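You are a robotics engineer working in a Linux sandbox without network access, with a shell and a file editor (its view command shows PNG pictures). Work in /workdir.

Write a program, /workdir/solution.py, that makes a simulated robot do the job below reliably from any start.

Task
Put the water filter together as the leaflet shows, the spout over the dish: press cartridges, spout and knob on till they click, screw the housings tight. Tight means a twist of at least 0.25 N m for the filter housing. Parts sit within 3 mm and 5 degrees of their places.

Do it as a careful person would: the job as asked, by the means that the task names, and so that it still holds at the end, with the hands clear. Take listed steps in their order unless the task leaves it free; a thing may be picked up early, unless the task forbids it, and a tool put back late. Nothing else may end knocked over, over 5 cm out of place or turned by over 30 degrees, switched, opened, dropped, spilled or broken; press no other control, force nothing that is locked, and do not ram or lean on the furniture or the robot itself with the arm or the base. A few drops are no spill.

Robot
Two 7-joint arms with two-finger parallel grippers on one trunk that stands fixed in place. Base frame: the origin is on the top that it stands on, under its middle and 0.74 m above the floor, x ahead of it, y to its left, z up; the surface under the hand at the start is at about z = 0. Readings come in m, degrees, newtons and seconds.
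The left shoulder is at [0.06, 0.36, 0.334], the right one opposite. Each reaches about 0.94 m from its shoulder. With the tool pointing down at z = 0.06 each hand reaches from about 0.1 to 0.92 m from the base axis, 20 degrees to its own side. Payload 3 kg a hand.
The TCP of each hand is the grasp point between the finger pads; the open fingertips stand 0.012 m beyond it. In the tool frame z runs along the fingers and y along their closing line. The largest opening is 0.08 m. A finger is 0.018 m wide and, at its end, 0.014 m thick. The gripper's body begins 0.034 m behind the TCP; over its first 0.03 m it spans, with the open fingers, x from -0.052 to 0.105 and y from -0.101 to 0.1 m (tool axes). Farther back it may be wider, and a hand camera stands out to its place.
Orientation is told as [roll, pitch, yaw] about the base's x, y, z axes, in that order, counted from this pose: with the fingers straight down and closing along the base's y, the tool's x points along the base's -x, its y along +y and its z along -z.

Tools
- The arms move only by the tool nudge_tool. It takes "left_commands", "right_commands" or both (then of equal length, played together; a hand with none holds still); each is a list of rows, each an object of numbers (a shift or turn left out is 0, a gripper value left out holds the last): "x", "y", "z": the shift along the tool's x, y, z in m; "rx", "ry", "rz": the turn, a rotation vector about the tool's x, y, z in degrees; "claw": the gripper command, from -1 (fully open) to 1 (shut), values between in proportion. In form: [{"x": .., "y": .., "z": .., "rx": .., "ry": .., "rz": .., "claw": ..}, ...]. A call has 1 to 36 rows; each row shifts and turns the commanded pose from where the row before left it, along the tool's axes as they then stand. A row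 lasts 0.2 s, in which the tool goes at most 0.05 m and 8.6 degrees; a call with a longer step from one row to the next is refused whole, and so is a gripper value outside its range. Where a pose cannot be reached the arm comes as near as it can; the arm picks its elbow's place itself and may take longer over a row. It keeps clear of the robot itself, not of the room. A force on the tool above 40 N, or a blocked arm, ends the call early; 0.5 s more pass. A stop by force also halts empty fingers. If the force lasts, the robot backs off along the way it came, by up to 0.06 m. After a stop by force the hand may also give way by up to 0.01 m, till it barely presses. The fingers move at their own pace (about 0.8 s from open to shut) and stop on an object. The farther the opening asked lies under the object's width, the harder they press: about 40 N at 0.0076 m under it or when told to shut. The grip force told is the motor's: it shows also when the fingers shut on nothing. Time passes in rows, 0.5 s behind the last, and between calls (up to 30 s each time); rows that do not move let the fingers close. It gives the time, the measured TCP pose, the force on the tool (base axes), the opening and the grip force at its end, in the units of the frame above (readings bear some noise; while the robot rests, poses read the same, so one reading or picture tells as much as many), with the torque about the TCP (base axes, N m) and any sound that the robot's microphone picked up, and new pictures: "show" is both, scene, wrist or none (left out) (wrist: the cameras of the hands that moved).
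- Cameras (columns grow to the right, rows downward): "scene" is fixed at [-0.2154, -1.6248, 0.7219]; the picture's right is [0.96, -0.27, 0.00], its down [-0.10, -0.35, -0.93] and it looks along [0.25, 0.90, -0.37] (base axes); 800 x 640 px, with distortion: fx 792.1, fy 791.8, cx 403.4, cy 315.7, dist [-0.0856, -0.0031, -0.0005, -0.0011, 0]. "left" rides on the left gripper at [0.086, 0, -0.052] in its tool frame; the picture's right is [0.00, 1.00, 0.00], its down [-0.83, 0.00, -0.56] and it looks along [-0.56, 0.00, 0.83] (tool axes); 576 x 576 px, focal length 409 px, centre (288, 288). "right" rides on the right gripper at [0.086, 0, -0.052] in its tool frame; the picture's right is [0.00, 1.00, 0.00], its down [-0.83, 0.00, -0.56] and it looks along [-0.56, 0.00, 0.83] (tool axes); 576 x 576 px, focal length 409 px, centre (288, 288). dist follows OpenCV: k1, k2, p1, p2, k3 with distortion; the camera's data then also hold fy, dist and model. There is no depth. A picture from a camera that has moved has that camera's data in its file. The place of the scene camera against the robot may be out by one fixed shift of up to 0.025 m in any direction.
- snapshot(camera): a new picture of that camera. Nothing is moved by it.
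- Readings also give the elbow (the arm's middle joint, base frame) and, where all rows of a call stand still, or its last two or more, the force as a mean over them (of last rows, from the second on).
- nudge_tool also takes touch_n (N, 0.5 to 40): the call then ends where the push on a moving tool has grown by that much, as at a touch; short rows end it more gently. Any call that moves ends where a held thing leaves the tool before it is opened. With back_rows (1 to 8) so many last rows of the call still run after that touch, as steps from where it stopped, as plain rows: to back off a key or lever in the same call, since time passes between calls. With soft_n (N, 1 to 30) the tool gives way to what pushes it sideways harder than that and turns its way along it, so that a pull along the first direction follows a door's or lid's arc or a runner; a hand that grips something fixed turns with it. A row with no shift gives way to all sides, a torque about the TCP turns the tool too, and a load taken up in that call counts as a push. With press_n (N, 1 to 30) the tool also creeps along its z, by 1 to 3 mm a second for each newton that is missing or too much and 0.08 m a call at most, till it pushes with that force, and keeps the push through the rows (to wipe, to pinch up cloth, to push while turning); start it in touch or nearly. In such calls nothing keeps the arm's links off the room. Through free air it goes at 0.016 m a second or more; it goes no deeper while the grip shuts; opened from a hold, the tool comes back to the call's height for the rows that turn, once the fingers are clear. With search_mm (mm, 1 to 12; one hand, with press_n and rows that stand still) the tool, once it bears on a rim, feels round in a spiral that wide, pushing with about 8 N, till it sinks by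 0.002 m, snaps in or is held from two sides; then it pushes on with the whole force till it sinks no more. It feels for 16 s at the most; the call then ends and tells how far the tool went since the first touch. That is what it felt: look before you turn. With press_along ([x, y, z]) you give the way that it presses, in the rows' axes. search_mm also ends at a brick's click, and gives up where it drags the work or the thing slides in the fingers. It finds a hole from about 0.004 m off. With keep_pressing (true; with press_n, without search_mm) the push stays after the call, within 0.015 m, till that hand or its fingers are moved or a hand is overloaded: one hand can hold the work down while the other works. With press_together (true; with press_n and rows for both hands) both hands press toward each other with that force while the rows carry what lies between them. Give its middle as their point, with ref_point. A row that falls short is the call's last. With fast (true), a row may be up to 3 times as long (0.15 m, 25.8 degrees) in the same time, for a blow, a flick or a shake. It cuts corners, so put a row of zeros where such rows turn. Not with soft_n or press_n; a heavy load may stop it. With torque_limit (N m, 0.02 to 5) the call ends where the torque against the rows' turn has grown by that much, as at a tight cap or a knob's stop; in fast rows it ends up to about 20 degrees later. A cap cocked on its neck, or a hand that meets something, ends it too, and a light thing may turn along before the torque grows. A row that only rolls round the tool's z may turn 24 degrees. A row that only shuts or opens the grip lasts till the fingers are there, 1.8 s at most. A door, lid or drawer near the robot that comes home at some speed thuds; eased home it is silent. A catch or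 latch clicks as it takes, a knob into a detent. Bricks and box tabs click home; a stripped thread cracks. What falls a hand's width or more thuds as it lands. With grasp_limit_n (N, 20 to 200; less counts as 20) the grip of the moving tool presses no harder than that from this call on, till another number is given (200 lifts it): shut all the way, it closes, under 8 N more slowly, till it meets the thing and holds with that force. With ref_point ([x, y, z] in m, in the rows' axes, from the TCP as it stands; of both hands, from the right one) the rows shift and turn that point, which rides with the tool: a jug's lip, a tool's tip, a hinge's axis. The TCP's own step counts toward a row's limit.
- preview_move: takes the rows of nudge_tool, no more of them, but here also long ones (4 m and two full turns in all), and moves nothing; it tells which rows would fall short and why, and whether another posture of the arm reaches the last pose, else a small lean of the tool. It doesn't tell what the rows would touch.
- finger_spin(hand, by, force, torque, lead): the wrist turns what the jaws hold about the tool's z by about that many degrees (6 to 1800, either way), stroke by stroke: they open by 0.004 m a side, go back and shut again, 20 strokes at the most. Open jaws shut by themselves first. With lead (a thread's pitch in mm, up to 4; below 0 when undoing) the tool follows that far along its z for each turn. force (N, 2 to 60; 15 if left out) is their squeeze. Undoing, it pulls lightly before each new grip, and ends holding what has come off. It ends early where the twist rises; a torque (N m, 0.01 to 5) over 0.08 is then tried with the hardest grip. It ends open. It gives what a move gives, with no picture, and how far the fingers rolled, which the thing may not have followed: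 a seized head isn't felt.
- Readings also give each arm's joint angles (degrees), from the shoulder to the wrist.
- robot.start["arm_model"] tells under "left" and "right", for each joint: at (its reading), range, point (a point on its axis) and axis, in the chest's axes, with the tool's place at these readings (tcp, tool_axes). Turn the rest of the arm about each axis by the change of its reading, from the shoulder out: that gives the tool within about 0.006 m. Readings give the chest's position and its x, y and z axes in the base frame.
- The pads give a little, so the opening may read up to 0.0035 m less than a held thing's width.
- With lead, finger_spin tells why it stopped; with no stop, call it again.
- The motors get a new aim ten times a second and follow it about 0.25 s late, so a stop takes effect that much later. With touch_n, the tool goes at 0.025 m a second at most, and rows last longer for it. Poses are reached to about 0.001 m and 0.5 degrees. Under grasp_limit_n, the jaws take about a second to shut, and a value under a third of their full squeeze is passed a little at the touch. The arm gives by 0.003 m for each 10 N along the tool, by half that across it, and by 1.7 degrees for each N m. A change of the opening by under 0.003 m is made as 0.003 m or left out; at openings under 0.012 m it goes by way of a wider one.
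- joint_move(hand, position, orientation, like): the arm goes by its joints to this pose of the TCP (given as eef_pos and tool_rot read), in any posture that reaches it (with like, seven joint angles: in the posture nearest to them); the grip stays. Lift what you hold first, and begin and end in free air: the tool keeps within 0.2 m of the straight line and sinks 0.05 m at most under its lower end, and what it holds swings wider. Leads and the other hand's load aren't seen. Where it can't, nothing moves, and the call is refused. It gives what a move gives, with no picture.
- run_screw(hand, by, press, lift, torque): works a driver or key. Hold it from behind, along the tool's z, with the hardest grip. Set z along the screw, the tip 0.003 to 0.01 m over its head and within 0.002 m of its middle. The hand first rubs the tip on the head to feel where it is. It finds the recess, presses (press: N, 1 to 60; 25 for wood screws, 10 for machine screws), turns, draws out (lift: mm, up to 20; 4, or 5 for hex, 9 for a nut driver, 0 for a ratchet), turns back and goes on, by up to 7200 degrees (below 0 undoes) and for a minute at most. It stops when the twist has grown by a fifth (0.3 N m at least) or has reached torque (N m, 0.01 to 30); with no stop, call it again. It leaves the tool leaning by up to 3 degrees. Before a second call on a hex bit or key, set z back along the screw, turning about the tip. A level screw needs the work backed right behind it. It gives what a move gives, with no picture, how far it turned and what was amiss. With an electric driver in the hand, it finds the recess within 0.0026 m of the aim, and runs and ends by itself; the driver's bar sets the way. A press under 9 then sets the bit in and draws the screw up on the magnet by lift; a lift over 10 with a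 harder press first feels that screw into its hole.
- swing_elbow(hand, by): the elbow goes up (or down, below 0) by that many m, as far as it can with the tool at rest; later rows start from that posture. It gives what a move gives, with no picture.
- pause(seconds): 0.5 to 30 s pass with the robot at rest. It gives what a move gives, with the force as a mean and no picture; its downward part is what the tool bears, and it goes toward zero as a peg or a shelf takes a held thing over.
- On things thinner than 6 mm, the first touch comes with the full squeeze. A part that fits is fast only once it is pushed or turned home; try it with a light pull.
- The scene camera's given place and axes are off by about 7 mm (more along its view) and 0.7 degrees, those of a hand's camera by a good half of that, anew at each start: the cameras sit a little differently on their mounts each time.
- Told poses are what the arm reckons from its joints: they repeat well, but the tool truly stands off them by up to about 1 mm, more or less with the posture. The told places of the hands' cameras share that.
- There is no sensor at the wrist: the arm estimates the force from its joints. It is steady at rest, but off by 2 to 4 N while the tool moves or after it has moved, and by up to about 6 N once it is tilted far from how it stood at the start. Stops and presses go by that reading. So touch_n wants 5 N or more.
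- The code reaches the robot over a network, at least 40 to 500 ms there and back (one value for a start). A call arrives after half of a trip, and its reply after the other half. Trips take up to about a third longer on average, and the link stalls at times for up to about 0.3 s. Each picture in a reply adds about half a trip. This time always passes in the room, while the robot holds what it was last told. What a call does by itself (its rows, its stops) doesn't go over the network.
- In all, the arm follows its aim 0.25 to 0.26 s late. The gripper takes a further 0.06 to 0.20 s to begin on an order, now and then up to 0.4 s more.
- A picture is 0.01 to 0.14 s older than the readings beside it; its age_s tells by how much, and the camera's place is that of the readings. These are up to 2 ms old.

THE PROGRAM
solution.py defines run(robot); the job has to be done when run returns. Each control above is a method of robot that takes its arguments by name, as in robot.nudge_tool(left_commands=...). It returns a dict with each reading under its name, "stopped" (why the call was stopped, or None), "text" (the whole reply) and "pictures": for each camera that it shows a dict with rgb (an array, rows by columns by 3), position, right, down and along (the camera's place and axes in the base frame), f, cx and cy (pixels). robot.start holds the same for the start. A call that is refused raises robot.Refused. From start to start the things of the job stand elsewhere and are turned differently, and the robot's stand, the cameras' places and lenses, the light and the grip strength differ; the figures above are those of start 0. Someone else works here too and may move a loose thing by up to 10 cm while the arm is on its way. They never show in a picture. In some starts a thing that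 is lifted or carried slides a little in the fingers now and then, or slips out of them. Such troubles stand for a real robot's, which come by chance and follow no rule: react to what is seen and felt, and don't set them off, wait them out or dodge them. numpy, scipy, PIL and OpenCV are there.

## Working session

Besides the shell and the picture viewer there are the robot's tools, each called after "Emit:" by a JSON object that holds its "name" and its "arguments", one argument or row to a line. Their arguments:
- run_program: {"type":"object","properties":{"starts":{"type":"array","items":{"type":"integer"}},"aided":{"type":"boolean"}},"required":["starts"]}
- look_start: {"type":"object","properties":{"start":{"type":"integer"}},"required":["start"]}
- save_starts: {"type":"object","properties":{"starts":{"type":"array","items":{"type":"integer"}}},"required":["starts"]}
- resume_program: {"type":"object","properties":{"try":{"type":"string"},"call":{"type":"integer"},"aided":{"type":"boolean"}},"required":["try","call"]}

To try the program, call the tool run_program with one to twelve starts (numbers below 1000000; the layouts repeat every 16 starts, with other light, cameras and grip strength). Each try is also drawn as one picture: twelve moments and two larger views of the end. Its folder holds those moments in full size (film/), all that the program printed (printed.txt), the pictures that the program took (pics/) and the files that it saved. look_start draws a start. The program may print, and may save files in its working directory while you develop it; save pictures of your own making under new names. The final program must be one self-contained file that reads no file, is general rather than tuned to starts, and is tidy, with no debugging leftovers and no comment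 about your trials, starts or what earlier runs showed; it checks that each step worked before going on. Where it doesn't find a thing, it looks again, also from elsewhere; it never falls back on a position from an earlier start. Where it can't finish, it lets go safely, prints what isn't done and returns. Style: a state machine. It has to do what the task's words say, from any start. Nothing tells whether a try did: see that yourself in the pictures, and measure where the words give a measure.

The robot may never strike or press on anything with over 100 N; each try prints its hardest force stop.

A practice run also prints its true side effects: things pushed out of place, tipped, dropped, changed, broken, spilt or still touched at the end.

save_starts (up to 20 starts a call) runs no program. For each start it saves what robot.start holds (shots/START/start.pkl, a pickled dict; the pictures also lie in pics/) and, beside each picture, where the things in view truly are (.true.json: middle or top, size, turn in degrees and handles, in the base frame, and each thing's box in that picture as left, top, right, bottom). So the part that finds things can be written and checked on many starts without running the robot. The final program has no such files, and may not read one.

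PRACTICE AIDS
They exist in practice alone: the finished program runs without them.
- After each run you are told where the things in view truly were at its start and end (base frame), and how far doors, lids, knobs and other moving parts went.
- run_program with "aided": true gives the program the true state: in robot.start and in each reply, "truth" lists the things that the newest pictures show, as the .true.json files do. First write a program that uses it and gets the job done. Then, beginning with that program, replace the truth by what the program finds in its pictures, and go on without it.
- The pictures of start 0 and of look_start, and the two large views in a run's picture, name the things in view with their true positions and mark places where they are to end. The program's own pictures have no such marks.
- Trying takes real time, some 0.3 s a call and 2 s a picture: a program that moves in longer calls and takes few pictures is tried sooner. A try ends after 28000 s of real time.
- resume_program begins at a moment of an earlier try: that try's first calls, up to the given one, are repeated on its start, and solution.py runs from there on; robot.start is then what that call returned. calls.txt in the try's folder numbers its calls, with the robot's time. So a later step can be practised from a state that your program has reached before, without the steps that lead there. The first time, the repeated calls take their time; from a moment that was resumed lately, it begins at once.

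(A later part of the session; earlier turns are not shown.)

Emit:
{"name": "run_program", "arguments": {
  "starts": [219,200,226,227,228,229,230,231,232,233,234,235],
  "aided": true
}}

```text
start 219: the program ran to its end; ended at 1751 s after 648 calls; force stops 0; side effects: none; picture: runs/051_start219/film.png
truly, at the start (base frame, m): seal ring middle [0.248, 0.044, 0.004], turned -7.0 degrees; seal ring middle [0.182, -0.059, 0.004], turned -52.0 degrees; drip dish middle [0.306, -0.302, 0.01], turned -94.0 degrees; sediment cartridge middle [0.327, -0.006, 0.017], turned -86.0 degrees; filter housing middle [0.308, 0.165, 0.028], turned -172.0 degrees; carbon cartridge middle [0.512, 0.242, 0.017], turned -63.0 degrees; filter housing middle [0.329, 0.31, 0.028], turned -142.0 degrees; mineral cartridge middle [0.331, 0.079, 0.043], turned 179.0 degrees; filter housing middle [0.155, 0.129, 0.028], turned -106.0 degrees; spout middle [0.18, -0.17, 0.009], turned -154.0 degrees; tap knob middle [0.524, -0.107, 0.013], turned 123.0 degrees; leaflet middle [0.663, -0.108, 0.133], turned -88.0 degrees; spout rest middle [0.4, -0.35, 0.014], turned -90.0 degrees
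truly, at the end (base frame, m): seal ring middle [0.418, -0.101, 0.034], turned 94.0 degrees; drip dish middle [0.389, -0.172, 0.032], turned -172.0 degrees; filter housing middle [0.418, -0.1, 0.087], turned 32.0 degrees; filter housing middle [0.418, -0.015, 0.087], turned 149.0 degrees; spout middle [0.421, -0.172, 0.105], turned -91.0 degrees; tap knob middle [0.43, -0.228, 0.043], turned 18.0 degrees
setbacks 4 open 0

start 200: the program ran to its end; ended at 1661 s after 726 calls; force stops 0; side effects: none; picture: runs/051_start200/film.png
truly, at the start (base frame, m): seal ring middle [0.5, -0.196, 0.004], turned 17.0 degrees; seal ring middle [0.232, -0.12, 0.004], turned 38.0 degrees; seal ring middle [0.204, -0.015, 0.004], turned 6.0 degrees; drip dish middle [0.109, -0.245, 0.01], turned -4.0 degrees; sediment cartridge middle [0.494, -0.039, 0.017], turned 100.0 degrees; filter housing middle [0.272, 0.125, 0.028], turned 32.0 degrees; carbon cartridge middle [0.484, 0.073, 0.017], turned 11.0 degrees; filter housing middle [0.439, 0.143, 0.028], turned 10.0 degrees; mineral cartridge middle [0.119, 0.143, 0.017], turned 24.0 degrees; filter housing middle [0.409, 0.256, 0.028], turned -81.0 degrees; spout middle [0.392, -0.521, 0.009], turned -150.0 degrees; tap knob middle [0.318, 0.003, 0.013], turned -37.0 degrees; leaflet middle [0.666, -0.103, 0.133], turned -89.0 degrees; spout rest middle [0.324, -0.426, 0.014], turned -114.0 degrees
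truly, at the end (base frame, m): seal ring middle [0.418, -0.151, 0.034], turned 20.0 degrees; seal ring middle [0.418, -0.065, 0.034], turned 40.0 degrees; seal ring middle [0.418, 0.02, 0.034], turned 9.0 degrees; drip dish middle [0.39, -0.221, 0.032], turned -108.0 degrees; filter housing middle [0.418, 0.02, 0.087], turned 128.0 degrees; filter housing middle [0.418, -0.065, 0.087], turned -141.0 degrees; filter housing middle [0.418, -0.15, 0.087], turned 168.0 degrees; spout middle [0.421, -0.222, 0.105], turned -90.0 degrees; tap knob middle [0.43, -0.278, 0.043], turned 30.0 degrees
setbacks 5 open 0

start 226: the program ran to its end; ended at 1593 s after 680 calls; force stops 0; side effects: none; picture: runs/051_start226/film.png
truly, at the start (base frame, m): seal ring middle [0.295, 0.059, 0.004], turned -179.0 degrees; seal ring middle [0.207, 0.16, 0.004], turned -176.0 degrees; seal ring middle [0.285, -0.042, 0.004], turned 69.0 degrees; drip dish middle [0.227, -0.223, 0.01], turned 39.0 degrees; sediment cartridge middle [0.393, 0.419, 0.017], turned -68.0 degrees; filter housing middle [0.344, 0.264, 0.028], turned 43.0 degrees; carbon cartridge middle [0.492, 0.195, 0.017], turned 86.0 degrees; filter housing middle [0.192, 0.27, 0.028], turned 107.0 degrees; mineral cartridge middle [0.499, 0.04, 0.017], turned 158.0 degrees; filter housing middle [0.596, 0.344, 0.028], turned 89.0 degrees; spout middle [0.36, -0.396, 0.009], turned 144.0 degrees; tap knob middle [0.594, -0.237, 0.013], turned -81.0 degrees; spout rest middle [0.406, -0.293, 0.014], turned -91.0 degrees; leaflet middle [0.659, 0.042, 0.133], turned -88.0 degrees
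truly, at the end (base frame, m): seal ring middle [0.417, 0.085, 0.034], turned 179.0 degrees; seal ring middle [0.417, 0.17, 0.034], turned -176.0 degrees; seal ring middle [0.419, 0.0, 0.034], turned 68.0 degrees; drip dish middle [0.389, -0.072, 0.032], turned 174.0 degrees; filter housing middle [0.418, 0.085, 0.087], turned -88.0 degrees; filter housing middle [0.418, 0.0, 0.087], turned -121.0 degrees; filter housing middle [0.418, 0.17, 0.087], turned 58.0 degrees; spout middle [0.421, -0.072, 0.105], turned -90.0 degrees; tap knob middle [0.43, -0.128, 0.043], turned -21.0 degrees
setbacks 3 open 0

start 227: the program ran to its end; ended at 1513 s after 614 calls; force stops 0; side effects: none; picture: runs/051_start227/film.png
truly, at the start (base frame, m): seal ring middle [0.505, -0.182, 0.004], turned 110.0 degrees; seal ring middle [0.128, 0.105, 0.004], turned -111.0 degrees; seal ring middle [0.181, -0.096, 0.004], turned -127.0 degrees; drip dish middle [0.297, -0.396, 0.01], turned -145.0 degrees; sediment cartridge middle [0.161, -0.001, 0.017], turned -155.0 degrees; filter housing middle [0.34, 0.287, 0.028], turned 91.0 degrees; carbon cartridge middle [0.299, 0.125, 0.017], turned -32.0 degrees; filter housing middle [0.439, 0.203, 0.028], turned -131.0 degrees; mineral cartridge middle [0.31, -0.03, 0.017], turned -127.0 degrees; filter housing middle [0.217, 0.305, 0.028], turned 61.0 degrees; spout middle [0.301, -0.184, 0.009], turned 98.0 degrees; tap knob middle [0.103, -0.225, 0.013], turned -44.0 degrees; leaflet middle [0.674, -0.083, 0.133], turned -91.0 degrees; spout rest middle [0.4, -0.35, 0.014], turned -90.0 degrees
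truly, at the end (base frame, m): seal ring middle [0.418, -0.1, 0.034], turned 107.0 degrees; seal ring middle [0.417, 0.071, 0.034], turned -112.0 degrees; seal ring middle [0.418, -0.014, 0.034], turned -127.0 degrees; drip dish middle [0.389, -0.171, 0.032], turned 156.0 degrees; filter housing middle [0.418, -0.015, 0.087], turned -151.0 degrees; filter housing middle [0.418, 0.07, 0.087], turned 164.0 degrees; filter housing middle [0.418, -0.1, 0.087], turned -152.0 degrees; spout middle [0.421, -0.172, 0.105], turned -90.0 degrees; tap knob middle [0.43, -0.228, 0.043], turned -135.0 degrees
setbacks 1 open 0

start 228: the program ran to its end; ended at 3139 s after 1295 calls; force stops 0; side effects: none; picture: runs/051_start228/film.png
truly, at the start (base frame, m): seal ring middle [0.455, 0.068, 0.004], turned 106.0 degrees; seal ring middle [0.076, -0.098, 0.004], turned -83.0 degrees; drip dish middle [0.197, -0.262, 0.01], turned -144.0 degrees; sediment cartridge middle [0.055, 0.145, 0.017], turned 159.0 degrees; filter housing middle [0.509, 0.282, 0.028], turned -11.0 degrees; carbon cartridge middle [0.368, 0.273, 0.017], turned 86.0 degrees; filter housing middle [0.242, 0.378, 0.028], turned -42.0 degrees; mineral cartridge middle [0.215, 0.109, 0.017], turned -16.0 degrees; filter housing middle [0.254, 0.257, 0.028], turned 151.0 degrees; spout middle [0.071, -0.201, 0.009], turned -19.0 degrees; leaflet middle [0.621, -0.026, 0.133], turned -88.0 degrees
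truly, at the end (base frame, m): seal ring middle [0.367, 0.035, 0.034], turned 108.0 degrees; seal ring middle [0.368, -0.051, 0.034], turned -17.0 degrees; seal ring middle [0.368, 0.121, 0.034], turned 68.0 degrees; drip dish middle [0.197, -0.262, 0.01], turned -144.0 degrees; sediment cartridge middle [0.368, 0.121, 0.073], turned -49.0 degrees; filter housing middle [0.474, 0.453, 0.028], turned -60.0 degrees; carbon cartridge middle [0.714, 0.242, 0.017], turned 5.0 degrees; filter housing middle [0.242, 0.378, 0.028], turned -42.0 degrees; mineral cartridge middle [0.368, -0.05, 0.073], turned 46.0 degrees; filter housing middle [0.254, 0.257, 0.028], turned 151.0 degrees; spout middle [0.071, -0.201, 0.009], turned -19.0 degrees; tap knob middle [0.259, -0.062, 0.013], turned 118.0 degrees
setbacks 20 open 7

start 229: the program ran to its end; ended at 1811 s after 707 calls; force stops 5, the hardest at 44 N; side effects: none; picture: runs/051_start229/film.png
truly, at the start (base frame, m): seal ring middle [0.498, 0.157, 0.004], turned -51.0 degrees; seal ring middle [0.294, 0.161, 0.004], turned -117.0 degrees; drip dish middle [0.137, -0.074, 0.01], turned -70.0 degrees; sediment cartridge middle [0.28, 0.314, 0.017], turned -104.0 degrees; filter housing middle [0.599, 0.479, 0.028], turned -50.0 degrees; carbon cartridge middle [0.375, 0.545, 0.017], turned -100.0 degrees; filter housing middle [0.214, 0.435, 0.028], turned 31.0 degrees; mineral cartridge middle [0.19, 0.315, 0.017], turned -125.0 degrees; filter housing middle [0.489, 0.37, 0.028], turned 6.0 degrees; spout middle [0.231, -0.092, 0.009], turned -104.0 degrees; tap knob middle [0.523, 0.042, 0.013], turned 17.0 degrees; leaflet middle [0.669, 0.14, 0.133], turned -90.0 degrees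; spout rest middle [0.4, -0.15, 0.014], turned -90.0 degrees
truly, at the end (base frame, m): seal ring middle [0.418, 0.185, 0.034], turned -42.0 degrees; seal ring middle [0.418, 0.099, 0.034], turned -118.0 degrees; seal ring middle [0.419, 0.27, 0.034], turned -158.0 degrees; drip dish middle [0.389, 0.028, 0.032], turned -40.0 degrees; filter housing middle [0.418, 0.185, 0.087], turned -145.0 degrees; filter housing middle [0.418, 0.1, 0.087], turned -161.0 degrees; filter housing middle [0.418, 0.27, 0.087], turned -136.0 degrees; spout middle [0.421, 0.028, 0.105], turned -91.0 degrees; tap knob middle [0.43, -0.028, 0.043], turned 18.0 degrees
setbacks 3 open 0

start 230: the program ran to its end; ended at 1404 s after 599 calls; force stops 0; side effects: none; picture: runs/051_start230/film.png
truly, at the start (base frame, m): seal ring middle [0.323, -0.049, 0.004], turned 76.0 degrees; seal ring middle [0.514, 0.056, 0.004], turned -74.0 degrees; seal ring middle [0.313, -0.148, 0.004], turned -108.0 degrees; drip dish middle [0.208, -0.142, 0.01], turned 104.0 degrees; sediment cartridge middle [0.282, 0.064, 0.017], turned 86.0 degrees; filter housing middle [0.155, 0.123, 0.027], turned 84.0 degrees; carbon cartridge middle [0.307, 0.316, 0.017], turned -10.0 degrees; filter housing middle [0.145, 0.221, 0.028], turned 31.0 degrees; mineral cartridge middle [0.365, 0.202, 0.017], turned 17.0 degrees; filter housing middle [0.514, 0.202, 0.028], turned -5.0 degrees; spout middle [0.52, -0.15, 0.009], turned 99.0 degrees; tap knob middle [0.333, -0.26, 0.013], turned 35.0 degrees; leaflet middle [0.669, -0.06, 0.133], turned -90.0 degrees
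truly, at the end (base frame, m): seal ring middle [0.418, -0.015, 0.034], turned 81.0 degrees; seal ring middle [0.418, 0.07, 0.034], turned -75.0 degrees; seal ring middle [0.417, -0.1, 0.034], turned -108.0 degrees; drip dish middle [0.389, -0.171, 0.032], turned 60.0 degrees; filter housing middle [0.418, -0.1, 0.087], turned -29.0 degrees; filter housing middle [0.418, -0.015, 0.087], turned 178.0 degrees; filter housing middle [0.418, 0.07, 0.087], turned 177.0 degrees; spout middle [0.421, -0.172, 0.105], turned -90.0 degrees; tap knob middle [0.43, -0.228, 0.043], turned 138.0 degrees
setbacks 3 open 0

start 231: the program ran to its end; ended at 2312 s after 852 calls; force stops 1, the hardest at 40 N; side effects: none; picture: runs/051_start231/film.png
truly, at the start (base frame, m): seal ring middle [0.508, -0.093, 0.004], turned 140.0 degrees; seal ring middle [0.257, -0.168, 0.004], turned -98.0 degrees; drip dish middle [0.27, -0.415, 0.01], turned -18.0 degrees; sediment cartridge middle [0.34, 0.233, 0.017], turned -30.0 degrees; filter housing middle [0.309, 0.042, 0.028], turned -111.0 degrees; carbon cartridge middle [0.408, 0.355, 0.017], turned -97.0 degrees; filter housing middle [0.279, 0.385, 0.028], turned -48.0 degrees; mineral cartridge middle [0.194, 0.213, 0.017], turned -155.0 degrees; filter housing middle [0.466, 0.187, 0.028], turned 145.0 degrees; spout middle [0.464, -0.286, 0.014], turned 108.0 degrees; tap knob middle [0.33, -0.118, 0.013], turned -88.0 degrees; spout rest middle [0.4, -0.35, 0.014], turned -90.0 degrees; leaflet middle [0.677, 0.007, 0.133], turned -90.0 degrees
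truly, at the end (base frame, m): seal ring middle [0.418, -0.101, 0.034], turned 150.0 degrees; seal ring middle [0.419, -0.015, 0.034], turned -97.0 degrees; seal ring middle [0.417, 0.07, 0.034], turned 81.0 degrees; drip dish middle [0.389, -0.172, 0.032], turned -60.0 degrees; filter housing middle [0.418, -0.015, 0.087], turned -52.0 degrees; filter housing middle [0.418, -0.1, 0.087], turned 130.0 degrees; filter housing middle [0.418, 0.07, 0.087], turned -137.0 degrees; spout middle [0.421, -0.172, 0.105], turned -89.0 degrees; tap knob middle [0.43, -0.228, 0.043], turned 44.0 degrees
setbacks 9 open 0

start 232: the program ran to its end; ended at 1432 s after 598 calls; force stops 0; side effects: none; picture: runs/051_start232/film.png
truly, at the start (base frame, m): seal ring middle [0.5, -0.196, 0.004], turned 17.0 degrees; seal ring middle [0.232, -0.12, 0.004], turned 38.0 degrees; seal ring middle [0.204, -0.015, 0.004], turned 6.0 degrees; drip dish middle [0.109, -0.245, 0.01], turned -4.0 degrees; sediment cartridge middle [0.494, -0.039, 0.017], turned 100.0 degrees; filter housing middle [0.272, 0.125, 0.028], turned 32.0 degrees; carbon cartridge middle [0.484, 0.073, 0.017], turned 11.0 degrees; filter housing middle [0.439, 0.143, 0.028], turned 10.0 degrees; mineral cartridge middle [0.119, 0.143, 0.017], turned 24.0 degrees; filter housing middle [0.409, 0.256, 0.028], turned -81.0 degrees; spout middle [0.392, -0.521, 0.009], turned -150.0 degrees; tap knob middle [0.318, 0.003, 0.013], turned -37.0 degrees; leaflet middle [0.666, -0.103, 0.133], turned -89.0 degrees; spout rest middle [0.324, -0.426, 0.014], turned -114.0 degrees
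truly, at the end (base frame, m): seal ring middle [0.418, -0.149, 0.034], turned 20.0 degrees; seal ring middle [0.417, -0.065, 0.034], turned 42.0 degrees; seal ring middle [0.418, 0.02, 0.034], turned 11.0 degrees; drip dish middle [0.389, -0.222, 0.032], turned -124.0 degrees; filter housing middle [0.418, 0.02, 0.087], turned 148.0 degrees; filter housing middle [0.418, -0.065, 0.087], turned 163.0 degrees; filter housing middle [0.418, -0.15, 0.087], turned 163.0 degrees; spout middle [0.421, -0.222, 0.105], turned -90.0 degrees; tap knob middle [0.43, -0.278, 0.043], turned 53.0 degrees; tea basket middle [0.3, 0.8, 0.031], turned -90.0 degrees
setbacks 1 open 0

start 233: the program ran to its end; ended at 1619 s after 645 calls; force stops 1, the hardest at 53 N; side effects: none; picture: runs/051_start233/film.png
truly, at the start (base frame, m): seal ring middle [0.5, 0.154, 0.004], turned 32.0 degrees; seal ring middle [0.249, 0.15, 0.004], turned 155.0 degrees; seal ring middle [0.498, -0.078, 0.004], turned 168.0 degrees; drip dish middle [0.302, -0.37, 0.01], turned -4.0 degrees; sediment cartridge middle [0.282, 0.008, 0.017], turned -120.0 degrees; filter housing middle [0.361, 0.161, 0.028], turned -171.0 degrees; carbon cartridge middle [0.326, 0.351, 0.017], turned -114.0 degrees; filter housing middle [0.498, 0.305, 0.028], turned 169.0 degrees; mineral cartridge middle [0.167, 0.103, 0.017], turned 147.0 degrees; filter housing middle [0.189, 0.255, 0.028], turned -108.0 degrees; spout middle [0.512, -0.007, 0.014], turned 77.0 degrees; tap knob middle [0.44, -0.448, 0.013], turned 105.0 degrees; leaflet middle [0.669, -0.06, 0.133], turned -90.0 degrees; spout rest middle [0.4, -0.35, 0.014], turned -90.0 degrees
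truly, at the end (base frame, m): seal ring middle [0.418, 0.071, 0.034], turned 26.0 degrees; seal ring middle [0.419, -0.015, 0.034], turned 158.0 degrees; seal ring middle [0.418, -0.101, 0.034], turned 178.0 degrees; drip dish middle [0.389, -0.171, 0.032], turned -48.0 degrees; filter housing middle [0.418, 0.07, 0.087], turned 119.0 degrees; filter housing middle [0.418, -0.015, 0.087], turned -122.0 degrees; filter housing middle [0.418, -0.1, 0.087], turned -171.0 degrees; spout middle [0.421, -0.172, 0.105], turned -89.0 degrees; tap knob middle [0.43, -0.228, 0.043], turned -134.0 degrees
setbacks 2 open 0

start 234: the program ran to its end; ended at 1640 s after 662 calls; force stops 1, the hardest at 40 N; side effects: none; picture: runs/051_start234/film.png
truly, at the start (base frame, m): seal ring middle [0.198, 0.112, 0.004], turned -96.0 degrees; seal ring middle [0.128, -0.118, 0.004], turned -31.0 degrees; seal ring middle [0.202, 0.021, 0.004], turned 180.0 degrees; drip dish middle [0.496, -0.134, 0.01], turned 124.0 degrees; sediment cartridge middle [0.201, 0.349, 0.017], turned -107.0 degrees; filter housing middle [0.256, 0.212, 0.028], turned 7.0 degrees; carbon cartridge middle [0.337, 0.308, 0.017], turned -100.0 degrees; filter housing middle [0.517, 0.233, 0.028], turned 94.0 degrees; mineral cartridge middle [0.303, 0.064, 0.017], turned -55.0 degrees; filter housing middle [0.097, 0.181, 0.028], turned 5.0 degrees; spout middle [0.219, -0.106, 0.009], turned 49.0 degrees; tap knob middle [0.508, 0.025, 0.013], turned 164.0 degrees; leaflet middle [0.669, -0.005, 0.133], turned -91.0 degrees; spout rest middle [0.4, -0.25, 0.014], turned -90.0 degrees
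truly, at the end (base frame, m): seal ring middle [0.419, 0.085, 0.034], turned -93.0 degrees; seal ring middle [0.418, 0.17, 0.034], turned -17.0 degrees; seal ring middle [0.418, 0.0, 0.034], turned -180.0 degrees; drip dish middle [0.39, -0.072, 0.032], turned 154.0 degrees; filter housing middle [0.418, 0.0, 0.087], turned 140.0 degrees; filter housing middle [0.418, 0.17, 0.087], turned -166.0 degrees; filter housing middle [0.418, 0.085, 0.087], turned -171.0 degrees; spout middle [0.421, -0.072, 0.105], turned -90.0 degrees; tap knob middle [0.43, -0.128, 0.043], turned 149.0 degrees
setbacks 1 open 0

start 235: the program ran to its end; ended at 1528 s after 567 calls; force stops 0; side effects: none; picture: runs/051_start235/film.png
truly, at the start (base frame, m): seal ring middle [0.248, 0.044, 0.004], turned -7.0 degrees; seal ring middle [0.182, -0.059, 0.004], turned -52.0 degrees; seal ring middle [0.306, -0.1, 0.004], turned 95.0 degrees; drip dish middle [0.306, -0.303, 0.01], turned -94.0 degrees; sediment cartridge middle [0.327, -0.006, 0.017], turned -86.0 degrees; filter housing middle [0.308, 0.164, 0.028], turned -172.0 degrees; carbon cartridge middle [0.512, 0.242, 0.017], turned -63.0 degrees; filter housing middle [0.329, 0.31, 0.028], turned -142.0 degrees; mineral cartridge middle [0.331, 0.079, 0.043], turned 179.0 degrees; spout middle [0.18, -0.17, 0.009], turned -154.0 degrees; tap knob middle [0.524, -0.107, 0.013], turned 123.0 degrees; leaflet middle [0.663, -0.108, 0.133], turned -88.0 degrees; spout rest middle [0.4, -0.35, 0.014], turned -90.0 degrees
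truly, at the end (base frame, m): seal ring middle [0.418, 0.069, 0.034], turned -2.0 degrees; seal ring middle [0.419, -0.015, 0.034], turned -51.0 degrees; seal ring middle [0.418, -0.1, 0.034], turned 99.0 degrees; drip dish middle [0.39, -0.173, 0.032], turned -172.0 degrees; filter housing middle [0.418, -0.1, 0.087], turned -91.0 degrees; filter housing middle [0.418, -0.015, 0.087], turned 164.0 degrees; filter housing middle [0.418, 0.07, 0.087], turned 114.0 degrees; spout middle [0.421, -0.172, 0.105], turned -90.0 degrees; tap knob middle [0.43, -0.228, 0.043], turned 47.0 degrees; tea basket middle [0.3, 0.85, 0.031], turned -90.0 degrees
setbacks 1 open 0
```

```bash
cd /workdir && ls runs | tail -15 && cat dev/lg.sh && bash dev/lg.sh 051_start228 | cut -c1-220 | head -230
```

```text
050_start223
050_start224
050_start225
051_start200
051_start219
051_start226
051_start227
051_start228
051_start229
051_start230
051_start231
051_start232
051_start233
051_start234
051_start235
#!/bin/bash
# lg.sh run : compact log; only the plans that had something odd
python3 - "$@" <<'P'
import sys,glob,re
full='-a' in sys.argv
for a in sys.argv[1:]:
  if a=='-a': continue
  for d in (glob.glob(f'/workdir/runs/{a}') or sorted(glob.glob(f'/workdir/runs/{a}*'))):
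    t=open(d+'/log.txt').read(); blocks=re.split(r'\n(?=PLAN|NO PLAN|END)',t); print('==',d.split('/')[-1],len(blocks)-2,'plans',blocks[-1].strip()[:40])
    for b in blocks:
        odd='!!' in b or 'REVIEW' in b or 'Traceback' in b or 'limit' in b or 'blocked' in b or 'push' in b[:20] or 'search' in b or 'heard: th' in b or 'missing [\'' in b
        odd=odd or any(float(x)<0.4 for x in re.findall(r'(?<!base) sup ([\d.]+)',b)) or any(max(map(abs,map(float,x.split()[:2])))>2.6 for x in re.findall(r'truth-fit \(([^)]*)\)',b))
        if odd or full: print('\n'.join(l[:190] for l in b.strip().split('\n') if full or not re.match(r'\s+(width|hop err|press \d+  h|heard: snap|stopped: the twist|stopped: .*it sank)|RECOVER',l)))
P
== 051_start228 33 plans END clock 3120 real 3172
PLAN 226s left seal ring at [ 0.077 -0.098  0.004] grip z16 tilt 0 -> seat
   v27 appro d(0.8 0.2 0.0) turn 0 sup 0.97 truth-fit (-1.5 0.2 -0.0)
   stopped: stopped in row 11 (left hand): the held thing left the tool; the commanded pose is now the measured one
!! Setback: stopped in row 11 (left hand): the held thing left the tool; the commanded pose is now the measured one
   (v28 in carry)
   feel off (0.1 0.6 -0.3)
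LOOK_AGAIN
PLAN 491s left black cartridge at [0.369 0.274 0.017] grip z30 tilt 60 -> up
   v45 appro d(-1.1 0.2 -0.0) turn 0 sup 0.84 truth-fit (-0.1 -1.0 -0.1)
   stopped: stopped in row 6 (left hand): the held thing left the tool; the commanded pose is now the measured one
!! Setback: stopped in row 6 (left hand): the held thing left the tool; the commanded pose is now the measured one
   (v46 in grasp)
   feel off (-0.2 -0.6 0.4)
LOOK_AGAIN
   orient black 0.00
   preview 1 of 25 right hand would fall short: row 23, 24, 25 (row 23: the arm would meet the other arm; short by 0.047 m and 0.0 degrees; no clear posture reaches the last pose from here)
!! Setback: the way is out of reach
   (v54 in look_again)
   feel off (0.3 0.0 0.0)
SURVEY
   v55 seatfit survey dish d(0.4 0.1 0.5) turn 0.5 s 0.55
SURVEYED ['white', 'black', 'green'] missing [] base (361.2 -19.7 -0.0) ['(0.1 1.0 -6.6)', '(-1.7 1.6 -0.8)']
PLAN 714s right white cartridge at [0.056 0.145 0.017] grip z55 tilt 90 -> lie
   v73 appro d(-1.8 0.8 -0.0) turn 0 sup 0.87 truth-fit (1.1 -1.2 -0.1)
   v74 fit white d(-6.7 -0.4 13.7) rot[0 4 1] sup 0.39 truth-fit (4.8 -5.4 2.8)
!! Setback: the white cartridge has slid in the fingers
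   (v75 in align)
   v76 fit white d(-0.2 -0.1 -0.7) rot[ 0 -3  1] sup 0.34 truth-fit (4.7 -5.1 1.5)
   feel off (0.3 0.0 15.9)
!! Setback: the place isn't free
   (v77 in set_down)
   feel off (-0.3 -0.3 -0.1)
   v78 fit white d(-2.5 0.1 -0.4) rot[ 0 -6 -1] sup 0.57 truth-fit (0.6 -9.2 2.2)
   feel off (0.2 -0.4 11.8)
   v79 check d(4.7 -10.4 0.0) turn 0 sup 0.88 truth-fit (0.3 -1.0 -0.1)
PLAN 864s right white cartridge at [0.19  0.041 0.042] grip z52 tilt 0 -> seat
   v83 appro d(0.1 0.7 0.0) turn 0 sup 0.72 truth-fit (-0.5 -0.5 0.5)
   v84 fit white d(-0.7 -0.5 1.9) rot[0 0 0] sup 0.94 truth-fit (0.0 -1.5 -17.0)
   v84 fit base d(-0.7 0.7 -0.3) rot[0 0 0] sup 0.90 
   feel off (0.2 0.2 2.9)
   press 10 {'search_mm': 4} h 21.7  touch: [-0.0018, 0.0018, -0.0055]
   heard: pop
   v85 seatfit check white d(-1.9 -3.8 2.0) turn 1.1 s 0.14
   v86 seatfit check white d(-0.5 0.9 1.0) turn 0.5 s 0.28
!! Setback: the white cartridge doesn't stay on its seat
LOOK_AGAIN
   orient white 0.45
SURVEY
   heard: thud
   orient black 0.82
   v96 seatfit survey dish d(0.3 0.2 0.6) turn 0.2 s 0.56
SURVEYED ['white', 'black', 'green'] missing ['white cartridge'] base (361.2 -19.7 -0.0) ['(0.1 1.0 -6.6)', '(-1.7 1.6 -0.8)']
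NO PLAN
!! Setback: there is no way to the black cartridge
   (v114 in choose)
SURVEY
   orient white 0.56
   orient black -0.43
   v115 seatfit survey dish d(0.3 0.9 0.4) turn 0.5 s 0.56
SURVEYED ['white', 'black', 'green'] missing [] base (361.2 -19.7 -0.0) ['(0.1 1.0 -6.6)', '(-1.7 1.6 -0.8)']
PLAN 1230s right white cartridge at [ 0.409 -0.617  0.042] grip z52 tilt 0 -> seat
   v133 appro d(-0.3 -0.1 -0.0) turn 0 sup 0.18 truth-fit (-2.6 -25.0 -25.5)
!! Setback: the white cartridge isn't where it was
   (v134 in approach)
LOOK_AGAIN
SURVEY
   orient white 0.56
   orient black 0.00
   v139 seatfit survey dish d(0.2 1.0 0.1) turn 0.3 s 0.58
SURVEYED ['white', 'black', 'green'] missing [] base (361.2 -19.7 -0.0) ['(0.1 1.0 -6.6)', '(-1.7 1.6 -0.8)']
PLAN 1388s right white cartridge at [ 0.409 -0.617  0.042] grip z52 tilt 0 -> seat
   v157 appro d(0.1 0.3 0.0) turn 0 sup 0.19 truth-fit (-3.0 -25.3 -25.5)
!! Setback: the white cartridge isn't in the fingers
   (v158 in grasp)
   feel off (0.0 0.6 -0.2)
LOOK_AGAIN
SURVEY
   orient white 0.57
   orient black 0.00
SURVEYED ['white', 'black', 'green'] missing [] base (361.2 -19.7 -0.0) ['(0.1 1.0 -6.6)', '(-1.7 1.6 -0.8)']
PLAN 1555s right white cartridge at [ 0.41  -0.617  0.043] grip z52 tilt 0 -> seat
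   v181 appro d(0.2 -0.4 0.0) turn 0 sup 0.20 truth-fit (-4.3 -24.7 -25.5)
!! Setback: the white cartridge isn't where it was
   (v182 in approach)
LOOK_AGAIN
SURVEY
   orient white 0.73
   orient black -0.92
   v187 seatfit survey dish d(0.2 1.1 0.2) turn 0.4 s 0.60
SURVEYED ['white', 'black', 'green'] missing [] base (361.2 -19.7 -0.0) ['(0.1 1.0 -6.6)', '(-1.7 1.6 -0.8)']
PLAN 1716s right white cartridge at [ 0.409 -0.617  0.042] grip z52 tilt 0 -> seat
   v205 appro d(-0.2 0.0 -0.0) turn 0 sup 0.17 truth-fit (-2.7 -25.1 -25.5)
!! Setback: the white cartridge isn't in the fingers
   (v206 in grasp)
   feel off (0.1 0.3 0.0)
LOOK_AGAIN
SURVEY
   orient white 0.68
   orient black 0.00
   v211 seatfit survey dish d(0.5 1.1 0.4) turn 0.5 s 0.56
SURVEYED ['white', 'black', 'green'] missing [] base (361.2 -19.7 -0.0) ['(0.1 1.0 -6.6)', '(-1.7 1.6 -0.8)']
PLAN 1883s right white cartridge at [ 0.409 -0.617  0.043] grip z52 tilt 0 -> seat
   v229 appro d(-0.1 -0.4 0.0) turn 0 sup 0.19 truth-fit (-3.1 -25.0 -25.5)
!! Setback: the white cartridge isn't where it was
   (v230 in approach)
LOOK_AGAIN
SURVEY
   orient white 0.56
   orient black 0.00
   v235 seatfit survey dish d(0.3 0.9 0.2) turn 0.5 s 0.57
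SURVEYED ['white', 'black', 'green'] missing [] base (361.2 -19.7 -0.0) ['(0.1 1.0 -6.6)', '(-1.7 1.6 -0.8)']
PLAN 2040s right white cartridge at [ 0.409 -0.617  0.043] grip z52 tilt 0 -> seat
   v253 appro d(0.8 -0.2 -0.0) turn 0 sup 0.26 truth-fit (-3.7 -24.9 -25.5)
!! Setback: the white cartridge isn't in the fingers
   (v254 in grasp)
   feel off (-0.1 -0.2 0.4)
LOOK_AGAIN
SURVEY
   orient black 0.00
   v259 seatfit survey dish d(0.3 1.2 0.7) turn 0.4 s 0.57
SURVEYED ['white', 'black', 'green'] missing [] base (361.2 -19.7 -0.0) ['(0.1 1.0 -6.6)', '(-1.7 1.6 -0.8)']
PLAN 2206s right white cartridge at [ 0.409 -0.617  0.043] grip z67 tilt 20 -> seat
   v277 appro d(-1.2 -0.1 0.0) turn 0 sup 0.12 truth-fit (-1.7 -25.2 -25.5)
!! Setback: the white cartridge isn't where it was
   (v278 in approach)
LOOK_AGAIN
SURVEY
   orient white 0.57
   orient black -0.84
   v283 seatfit survey dish d(0.3 1.1 0.4) turn 0.5 s 0.57
SURVEYED ['white', 'black', 'green'] missing [] base (361.2 -19.7 -0.0) ['(0.1 1.0 -6.6)', '(-1.7 1.6 -0.8)']
PLAN 2358s right white cartridge at [ 0.41  -0.611  0.043] grip z67 tilt 20 -> seat
   v301 appro d(0.3 -1.1 -0.0) turn 0 sup 0.12 truth-fit (-3.9 -29.7 -25.5)
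!! Setback: the white cartridge isn't where it was
   (v302 in approach)
LOOK_AGAIN
SURVEY
   v307 seatfit survey dish d(0.5 1.0 0.8) turn 0.5 s 0.57
SURVEYED ['white', 'black', 'green'] missing [] base (361.2 -19.7 -0.0) ['(0.1 1.0 -6.6)', '(-1.7 1.6 -0.8)']
PLAN 2517s right white cartridge at [ 0.409 -0.617  0.042] grip z67 tilt 20 -> seat
   v325 appro d(-1.2 -0.1 -0.0) turn 0 sup 0.18 truth-fit (-1.7 -24.8 -25.5)
!! Setback: the white cartridge isn't where it was
   (v326 in approach)
LOOK_AGAIN
PLAN 2592s right white cartridge at [ 0.41  -0.601  0.017] grip z69 tilt 48 -> up
   v331 appro d(-1.3 -21.8 0.0) turn 0 sup 0.57 truth-fit (-2.4 -19.6 -0.1)
   orient white -4.55
PLAN 2652s right white cartridge at [ 0.406 -0.643  0.017] grip z30 tilt 90 -> lie
   v333 appro d(-0.7 -0.0 0.0) turn 0 sup 0.84 truth-fit (0.3 0.9 -0.1)
   v334 fit white d(0.3 -0.3 9.1) rot[ 0 13  0] sup 0.51 truth-fit (-1.0 1.1 -8.9)
!! Setback: the white cartridge has slid in the fingers
   (v335 in align)
   v336 fit white d(-0.7 0.5 3.3) rot[ 0  3 -1] sup 0.62 truth-fit (-1.5 0.2 -5.5)
   feel off (0.0 0.6 8.6)
   v337 check d(1.1 -0.5 0.0) turn 1 sup 0.84 truth-fit (-1.1 0.1 -0.1)
NO PLAN
!! Setback: there is no way to the black cartridge
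   (v344 in choose)
SURVEY
   v345 seatfit survey dish d(0.0 1.2 2.5) turn 1.5 s 0.59
SURVEYED ['white', 'black', 'green'] missing [] base (361.2 -19.7 -0.0) ['(0.1 1.0 -6.6)', '(-1.7 1.6 -0.8)']
NO PLAN
!! Setback: there is no way to the black cartridge
   (v363 in choose)
SURVEY
   v364 seatfit survey dish d(0.3 -0.1 0.2) turn 0.3 s 0.57
SURVEYED ['white', 'black', 'green'] missing [] base (361.2 -19.7 -0.0) ['(0.1 1.0 -6.6)', '(-1.7 1.6 -0.8)']
NO PLAN
!! Setback: there is no way to the black cartridge
   (v382 in choose)
LEAVE
!! Not done: a black cartridge isn't fitted.
!! Not done: a housing isn't fitted.
!! Not done: a housing isn't fitted.
!! Not done: a housing isn't fitted.
!! Not done: a dish isn't fitted.
!! Not done: a spout isn't fitted.
!! Not done: a knob isn't fitted.
```

```bash
cd /workdir && cat runs/051_start228/log.txt | cut -c1-200 | sed -n 1,140p; cat dev/rv.py; ls runs/051_start228 | head -20
```

```text
SURVEY
   v1 seatfit survey dish d(0.3 0.3 -0.3) turn 0.7 s 0.58
SURVEYED ['white', 'black', 'green'] missing [] base (361.2 -19.7 -0.0) ['(0.1 1.0 -6.6)', '(-1.7 1.6 -0.8)']
PLAN 159s left seal ring at [0.457 0.069 0.004] grip z16 tilt 0 -> seat
   v21 appro d(-0.5 0.3 0.0) turn 0 sup 0.97 truth-fit (-1.4 -1.3 -0.0)
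   width 0.0052
   v22 fit seal  d(-0.4 -0.4 0.1) rot[0 0 0] sup 0.98 truth-fit (-0.9 -1.0 0.6)
   feel off (-0.1 0.5 -0.8)
   v23 check d(-0.4 0.2 0.0) turn 0 sup 0.95 truth-fit (-1.8 -0.5 0.0)
PLAN 197s left seal ring at [0.186 0.001 0.004] grip z16 tilt 0 -> seat
   v24 appro d(0.3 -0.2 0.0) turn 0 sup 0.95 truth-fit (-1.4 0.2 -0.0)
   width 0.0052
   v25 fit seal  d(-0.2 -0.6 0.4) rot[0 0 0] sup 0.98 truth-fit (-1.1 -0.8 0.2)
   feel off (-0.3 0.1 -0.2)
   v26 check d(-0.1 -0.2 0.0) turn 0 sup 0.94 truth-fit (-1.1 -1.1 0.0)
PLAN 226s left seal ring at [ 0.077 -0.098  0.004] grip z16 tilt 0 -> seat
   hop err 3.0
   v27 appro d(0.8 0.2 0.0) turn 0 sup 0.97 truth-fit (-1.5 0.2 -0.0)
   width 0.0052
   stopped: stopped in row 11 (left hand): the held thing left the tool; the commanded pose is now the measured one
!! Setback: stopped in row 11 (left hand): the held thing left the tool; the commanded pose is now the measured one
   (v28 in carry)
RECOVER
   feel off (0.1 0.6 -0.3)
LOOK_AGAIN
   hop err 0.0
   hop err 1.0
   hop err 1.0
PLAN 306s right seal ring at [0.189 0.038 0.004] grip z16 tilt 0 -> seat
   v33 appro d(-1.2 1.3 0.0) turn 0 sup 0.97 truth-fit (-0.6 -1.2 -0.0)
   width 0.0055
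   v34 fit seal  d(-1.0 0.0 0.2) rot[ 0 -1  0] sup 0.96 truth-fit (-0.1 -1.5 0.5)
   v34 fit base d(-0.8 0.5 -0.1) rot[0 0 0] sup 0.86 
   feel off (-0.2 -0.3 0.6)
   v35 check d(-1.3 1.3 1.2) turn 1 sup 0.94 truth-fit (0.1 -0.7 -1.2)
PLAN 338s right green cartridge at [0.216 0.109 0.017] grip z55 tilt 75 -> up
   v36 appro d(-2.1 1.0 -0.0) turn 0 sup 0.85 truth-fit (1.2 -1.0 -0.1)
   width 0.0322
   v37 fit green d(-0.8 -0.6 0.3) rot[ 0 -1  0] sup 0.85 truth-fit (0.5 0.7 2.2)
   feel off (-0.8 -0.6 4.4)
   v38 check d(-0.7 0.4 -0.0) turn 0 sup 0.71 truth-fit (-0.3 -0.7 0.5)
PLAN 385s right green cartridge at [0.189 0.061 0.042] grip z52 tilt 0 -> seat
   v39 appro d(-0.3 0.5 -0.0) turn 0 sup 0.69 truth-fit (-0.0 -1.2 0.5)
   width 0.0328
   v40 fit green d(-0.3 -0.4 -0.5) rot[0 0 0] sup 0.85 truth-fit (-0.6 -2.0 0.3)
   v40 fit base d(-0.8 0.7 -0.1) rot[0 0 0] sup 0.92 
   feel off (-0.6 0.6 11.9)
   press 15  h 4.9 
   heard: snap
   press 22  h -0.1 
   v41 seatfit check green d(-0.8 0.4 -0.4) turn 1.8 s 0.74
PLAN 431s left housing at [0.51  0.283 0.028] grip z82 tilt 75 -> lie
   v42 appro d(-1.4 0.0 -0.0) turn 0 sup 0.92 truth-fit (0.2 -0.7 -0.2)
   width 0.0551
   v43 fit housi d(0.0 -0.9 -0.7) rot[0 0 0] sup 0.87 truth-fit (-1.2 -0.1 -1.1)
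   feel off (0.3 0.2 6.4)
   v44 check d(4.4 -6.4 0.0) turn 0 sup 0.79 truth-fit (-0.4 -0.9 -0.2)
PLAN 491s left black cartridge at [0.369 0.274 0.017] grip z30 tilt 60 -> up
   hop err 6.0
   hop err 0.0
   hop err 5.0
   v45 appro d(-1.1 0.2 -0.0) turn 0 sup 0.84 truth-fit (-0.1 -1.0 -0.1)
   width 0.0322
   stopped: stopped in row 6 (left hand): the held thing left the tool; the commanded pose is now the measured one
!! Setback: stopped in row 6 (left hand): the held thing left the tool; the commanded pose is now the measured one
   (v46 in grasp)
RECOVER
   feel off (-0.2 -0.6 0.4)
LOOK_AGAIN
   orient black 0.00
   hop err 0.0
   hop err 2.0
   hop err 1.0
   hop err 0.0
   hop err 3.0
   hop err 4.0
   hop err 3.0
   hop err 3.0
   hop err 2.0
   hop err 1.0
   hop err 1.0
   preview 1 of 25 right hand would fall short: row 23, 24, 25 (row 23: the arm would meet the other arm; short by 0.047 m and 0.0 degrees; no clear posture reaches the last pose from here)
!! Setback: the way is out of reach
   (v54 in look_again)
RECOVER
   feel off (0.3 0.0 0.0)
SURVEY
   v55 seatfit survey dish d(0.4 0.1 0.5) turn 0.5 s 0.55
SURVEYED ['white', 'black', 'green'] missing [] base (361.2 -19.7 -0.0) ['(0.1 1.0 -6.6)', '(-1.7 1.6 -0.8)']
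PLAN 714s right white cartridge at [0.056 0.145 0.017] grip z55 tilt 90 -> lie
   hop err 1.0
   hop err 1.0
   hop err 2.0
   v73 appro d(-1.8 0.8 -0.0) turn 0 sup 0.87 truth-fit (1.1 -1.2 -0.1)
   width 0.0319
   v74 fit white d(-6.7 -0.4 13.7) rot[0 4 1] sup 0.39 truth-fit (4.8 -5.4 2.8)
!! Setback: the white cartridge has slid in the fingers
   (v75 in align)
   v76 fit white d(-0.2 -0.1 -0.7) rot[ 0 -3  1] sup 0.34 truth-fit (4.7 -5.1 1.5)
   feel off (0.3 0.0 15.9)
!! Setback: the place isn't free
   (v77 in set_down)
RECOVER
   feel off (-0.3 -0.3 -0.1)
   v78 fit white d(-2.5 0.1 -0.4) rot[ 0 -6 -1] sup 0.57 truth-fit (0.6 -9.2 2.2)
   feel off (0.2 -0.4 11.8)
   v79 check d(4.7 -10.4 0.0) turn 0 sup 0.88 truth-fit (0.3 -1.0 -0.1)
PLAN 805s right white cartridge at [0.195 0.05  0.017] grip z69 tilt 60 -> up
   v80 appro d(-0.5 -1.7 0.0) turn 0 sup 0.83 truth-fit (0.9 0.8 -0.1)
   width 0.0325
   v81 fit white d(-0.1 -0.6 0.2) rot[0 0 0] sup 0.60 truth-fit (-0.4 0.3 2.5)
   feel off (0.7 0.1 3.3)
   v82 check d(0.3 0.6 -0.0) turn 0 sup 0.76 truth-fit (-0.3 0.1 0.5)
PLAN 864s right white cartridge at [0.19  0.041 0.042] grip z52 tilt 0 -> seat
   v83 appro d(0.1 0.7 0.0) turn 0 sup 0.72 truth-fit (-0.5 -0.5 0.5)
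   width 0.0331
   v84 fit white d(-0.7 -0.5 1.9) rot[0 0 0] sup 0.94 truth-fit (0.0 -1.5 -17.0)
   v84 fit base d(-0.7 0.7 -0.3) rot[0 0 0] sup 0.90 
   feel off (0.2 0.2 2.9)
   stopped: stopped in row 8 (right hand): it sank and bears again, or is held from two sides; the commanded pose is now the measured one
   press 10 {'search_mm': 4} h 21.7  touch: [-0.0018, 0.0018, -0.0055]
   press 15  h 21.6 
   heard: snap
   press 22  h 17.4 
   heard: pop
   v85 seatfit check white d(-1.9 -3.8 2.0) turn 1.1 s 0.14
   v86 seatfit check white d(-0.5 0.9 1.0) turn 0.5 s 0.28
!! Setback: the white cartridge doesn't stay on its seat
LOOK_AGAIN
   orient white 0.45
SURVEY
   heard: thud
   orient black 0.82
   v96 seatfit survey dish d(0.3 0.2 0.6) turn 0.2 s 0.56
SURVEYED ['white', 'black', 'green'] missing ['white cartridge'] base (361.2 -19.7 -0.0) ['(0.1 1.0 -6.6)', '(-1.7 1.6 -0.8)']
NO PLAN
NO PLAN
!! Setback: there is no way to the black cartridge
   (v114 in choose)
SURVEY
import sys; sys.path.insert(0,'/workdir/dev')
from lib import *
import pickle
def rundir(r): return sorted(glob.glob(f'/workdir/runs/{r}*'),key=len)[0]
def getview(r,n):
    d=pickle.load(open(rundir(r)+'/view%03d.pkl'%n,'rb')); p=dict(d['pic']); p['rgb']=cv2.imdecode(p['rgb'],cv2.IMREAD_COLOR)
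    c=Camera(); c.error=d['error']; c.calibrated=True; v=View(p,c,d['tool'],d['width']); v.d=d
    W=World()
    for t,P,k in zip(W.things,d['things'],d['seats']): t.put(P); t.seat=None if k is None else W.seats[k]
    part=None if d['part'] is None else W.things[d['part']]
    if d['hold'] is not None: part.put(d['tool']@invert(d['hold']))
    return v,W,part
def getplanner(r,n):
    v,W,part=getview(r,n)
    class R: start=pickle.load(open(rundir(r)+'/start.pkl','rb'))
    arms=[Arm(R,h) for h in('left','right')]
    for a,(p,q) in zip(arms,v.d['arms']): a.pose,a.posture=p,q
    return v,W,part,arms,Planner(W,arms)
def dots(v,shape,pose,solids,im,col=(0,255,255)):
    for q in visible_outline(v,shape,pose,solids)[1]: cv2.circle(im,tuple(np.round(q*16).astype(int)),12,col,-1,cv2.LINE_AA,4)
if __name__=='__main__':
    ims=[]
    for a in sys.argv[2:]:
        r,n=a.split(':') if ':' in a else (sys.argv[1],a); v,W,part=getview(r,int(n)); im=v.rgb[...,::-1].copy()
        if part is not None and part.pose is not None: dots(v,part.shape,part.pose,W.solids(part),im)
        im=cv2.flip(im,-1) if 0 else im; cv2.putText(im,n+' '+v.d['state'],(5,20),0,0.7,(0,0,255),2); ims.append(im)
    tile(ims,3 if len(ims)!=4 else 2)
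calls.txt
film
film.png
log.txt
pics
preview1.pkl
printed.txt
solution.py
start.pkl
view001.pkl
view002.pkl
view003.pkl
view004.pkl
view005.pkl
view006.pkl
view007.pkl
view008.pkl
view009.pkl
view010.pkl
view011.pkl
```

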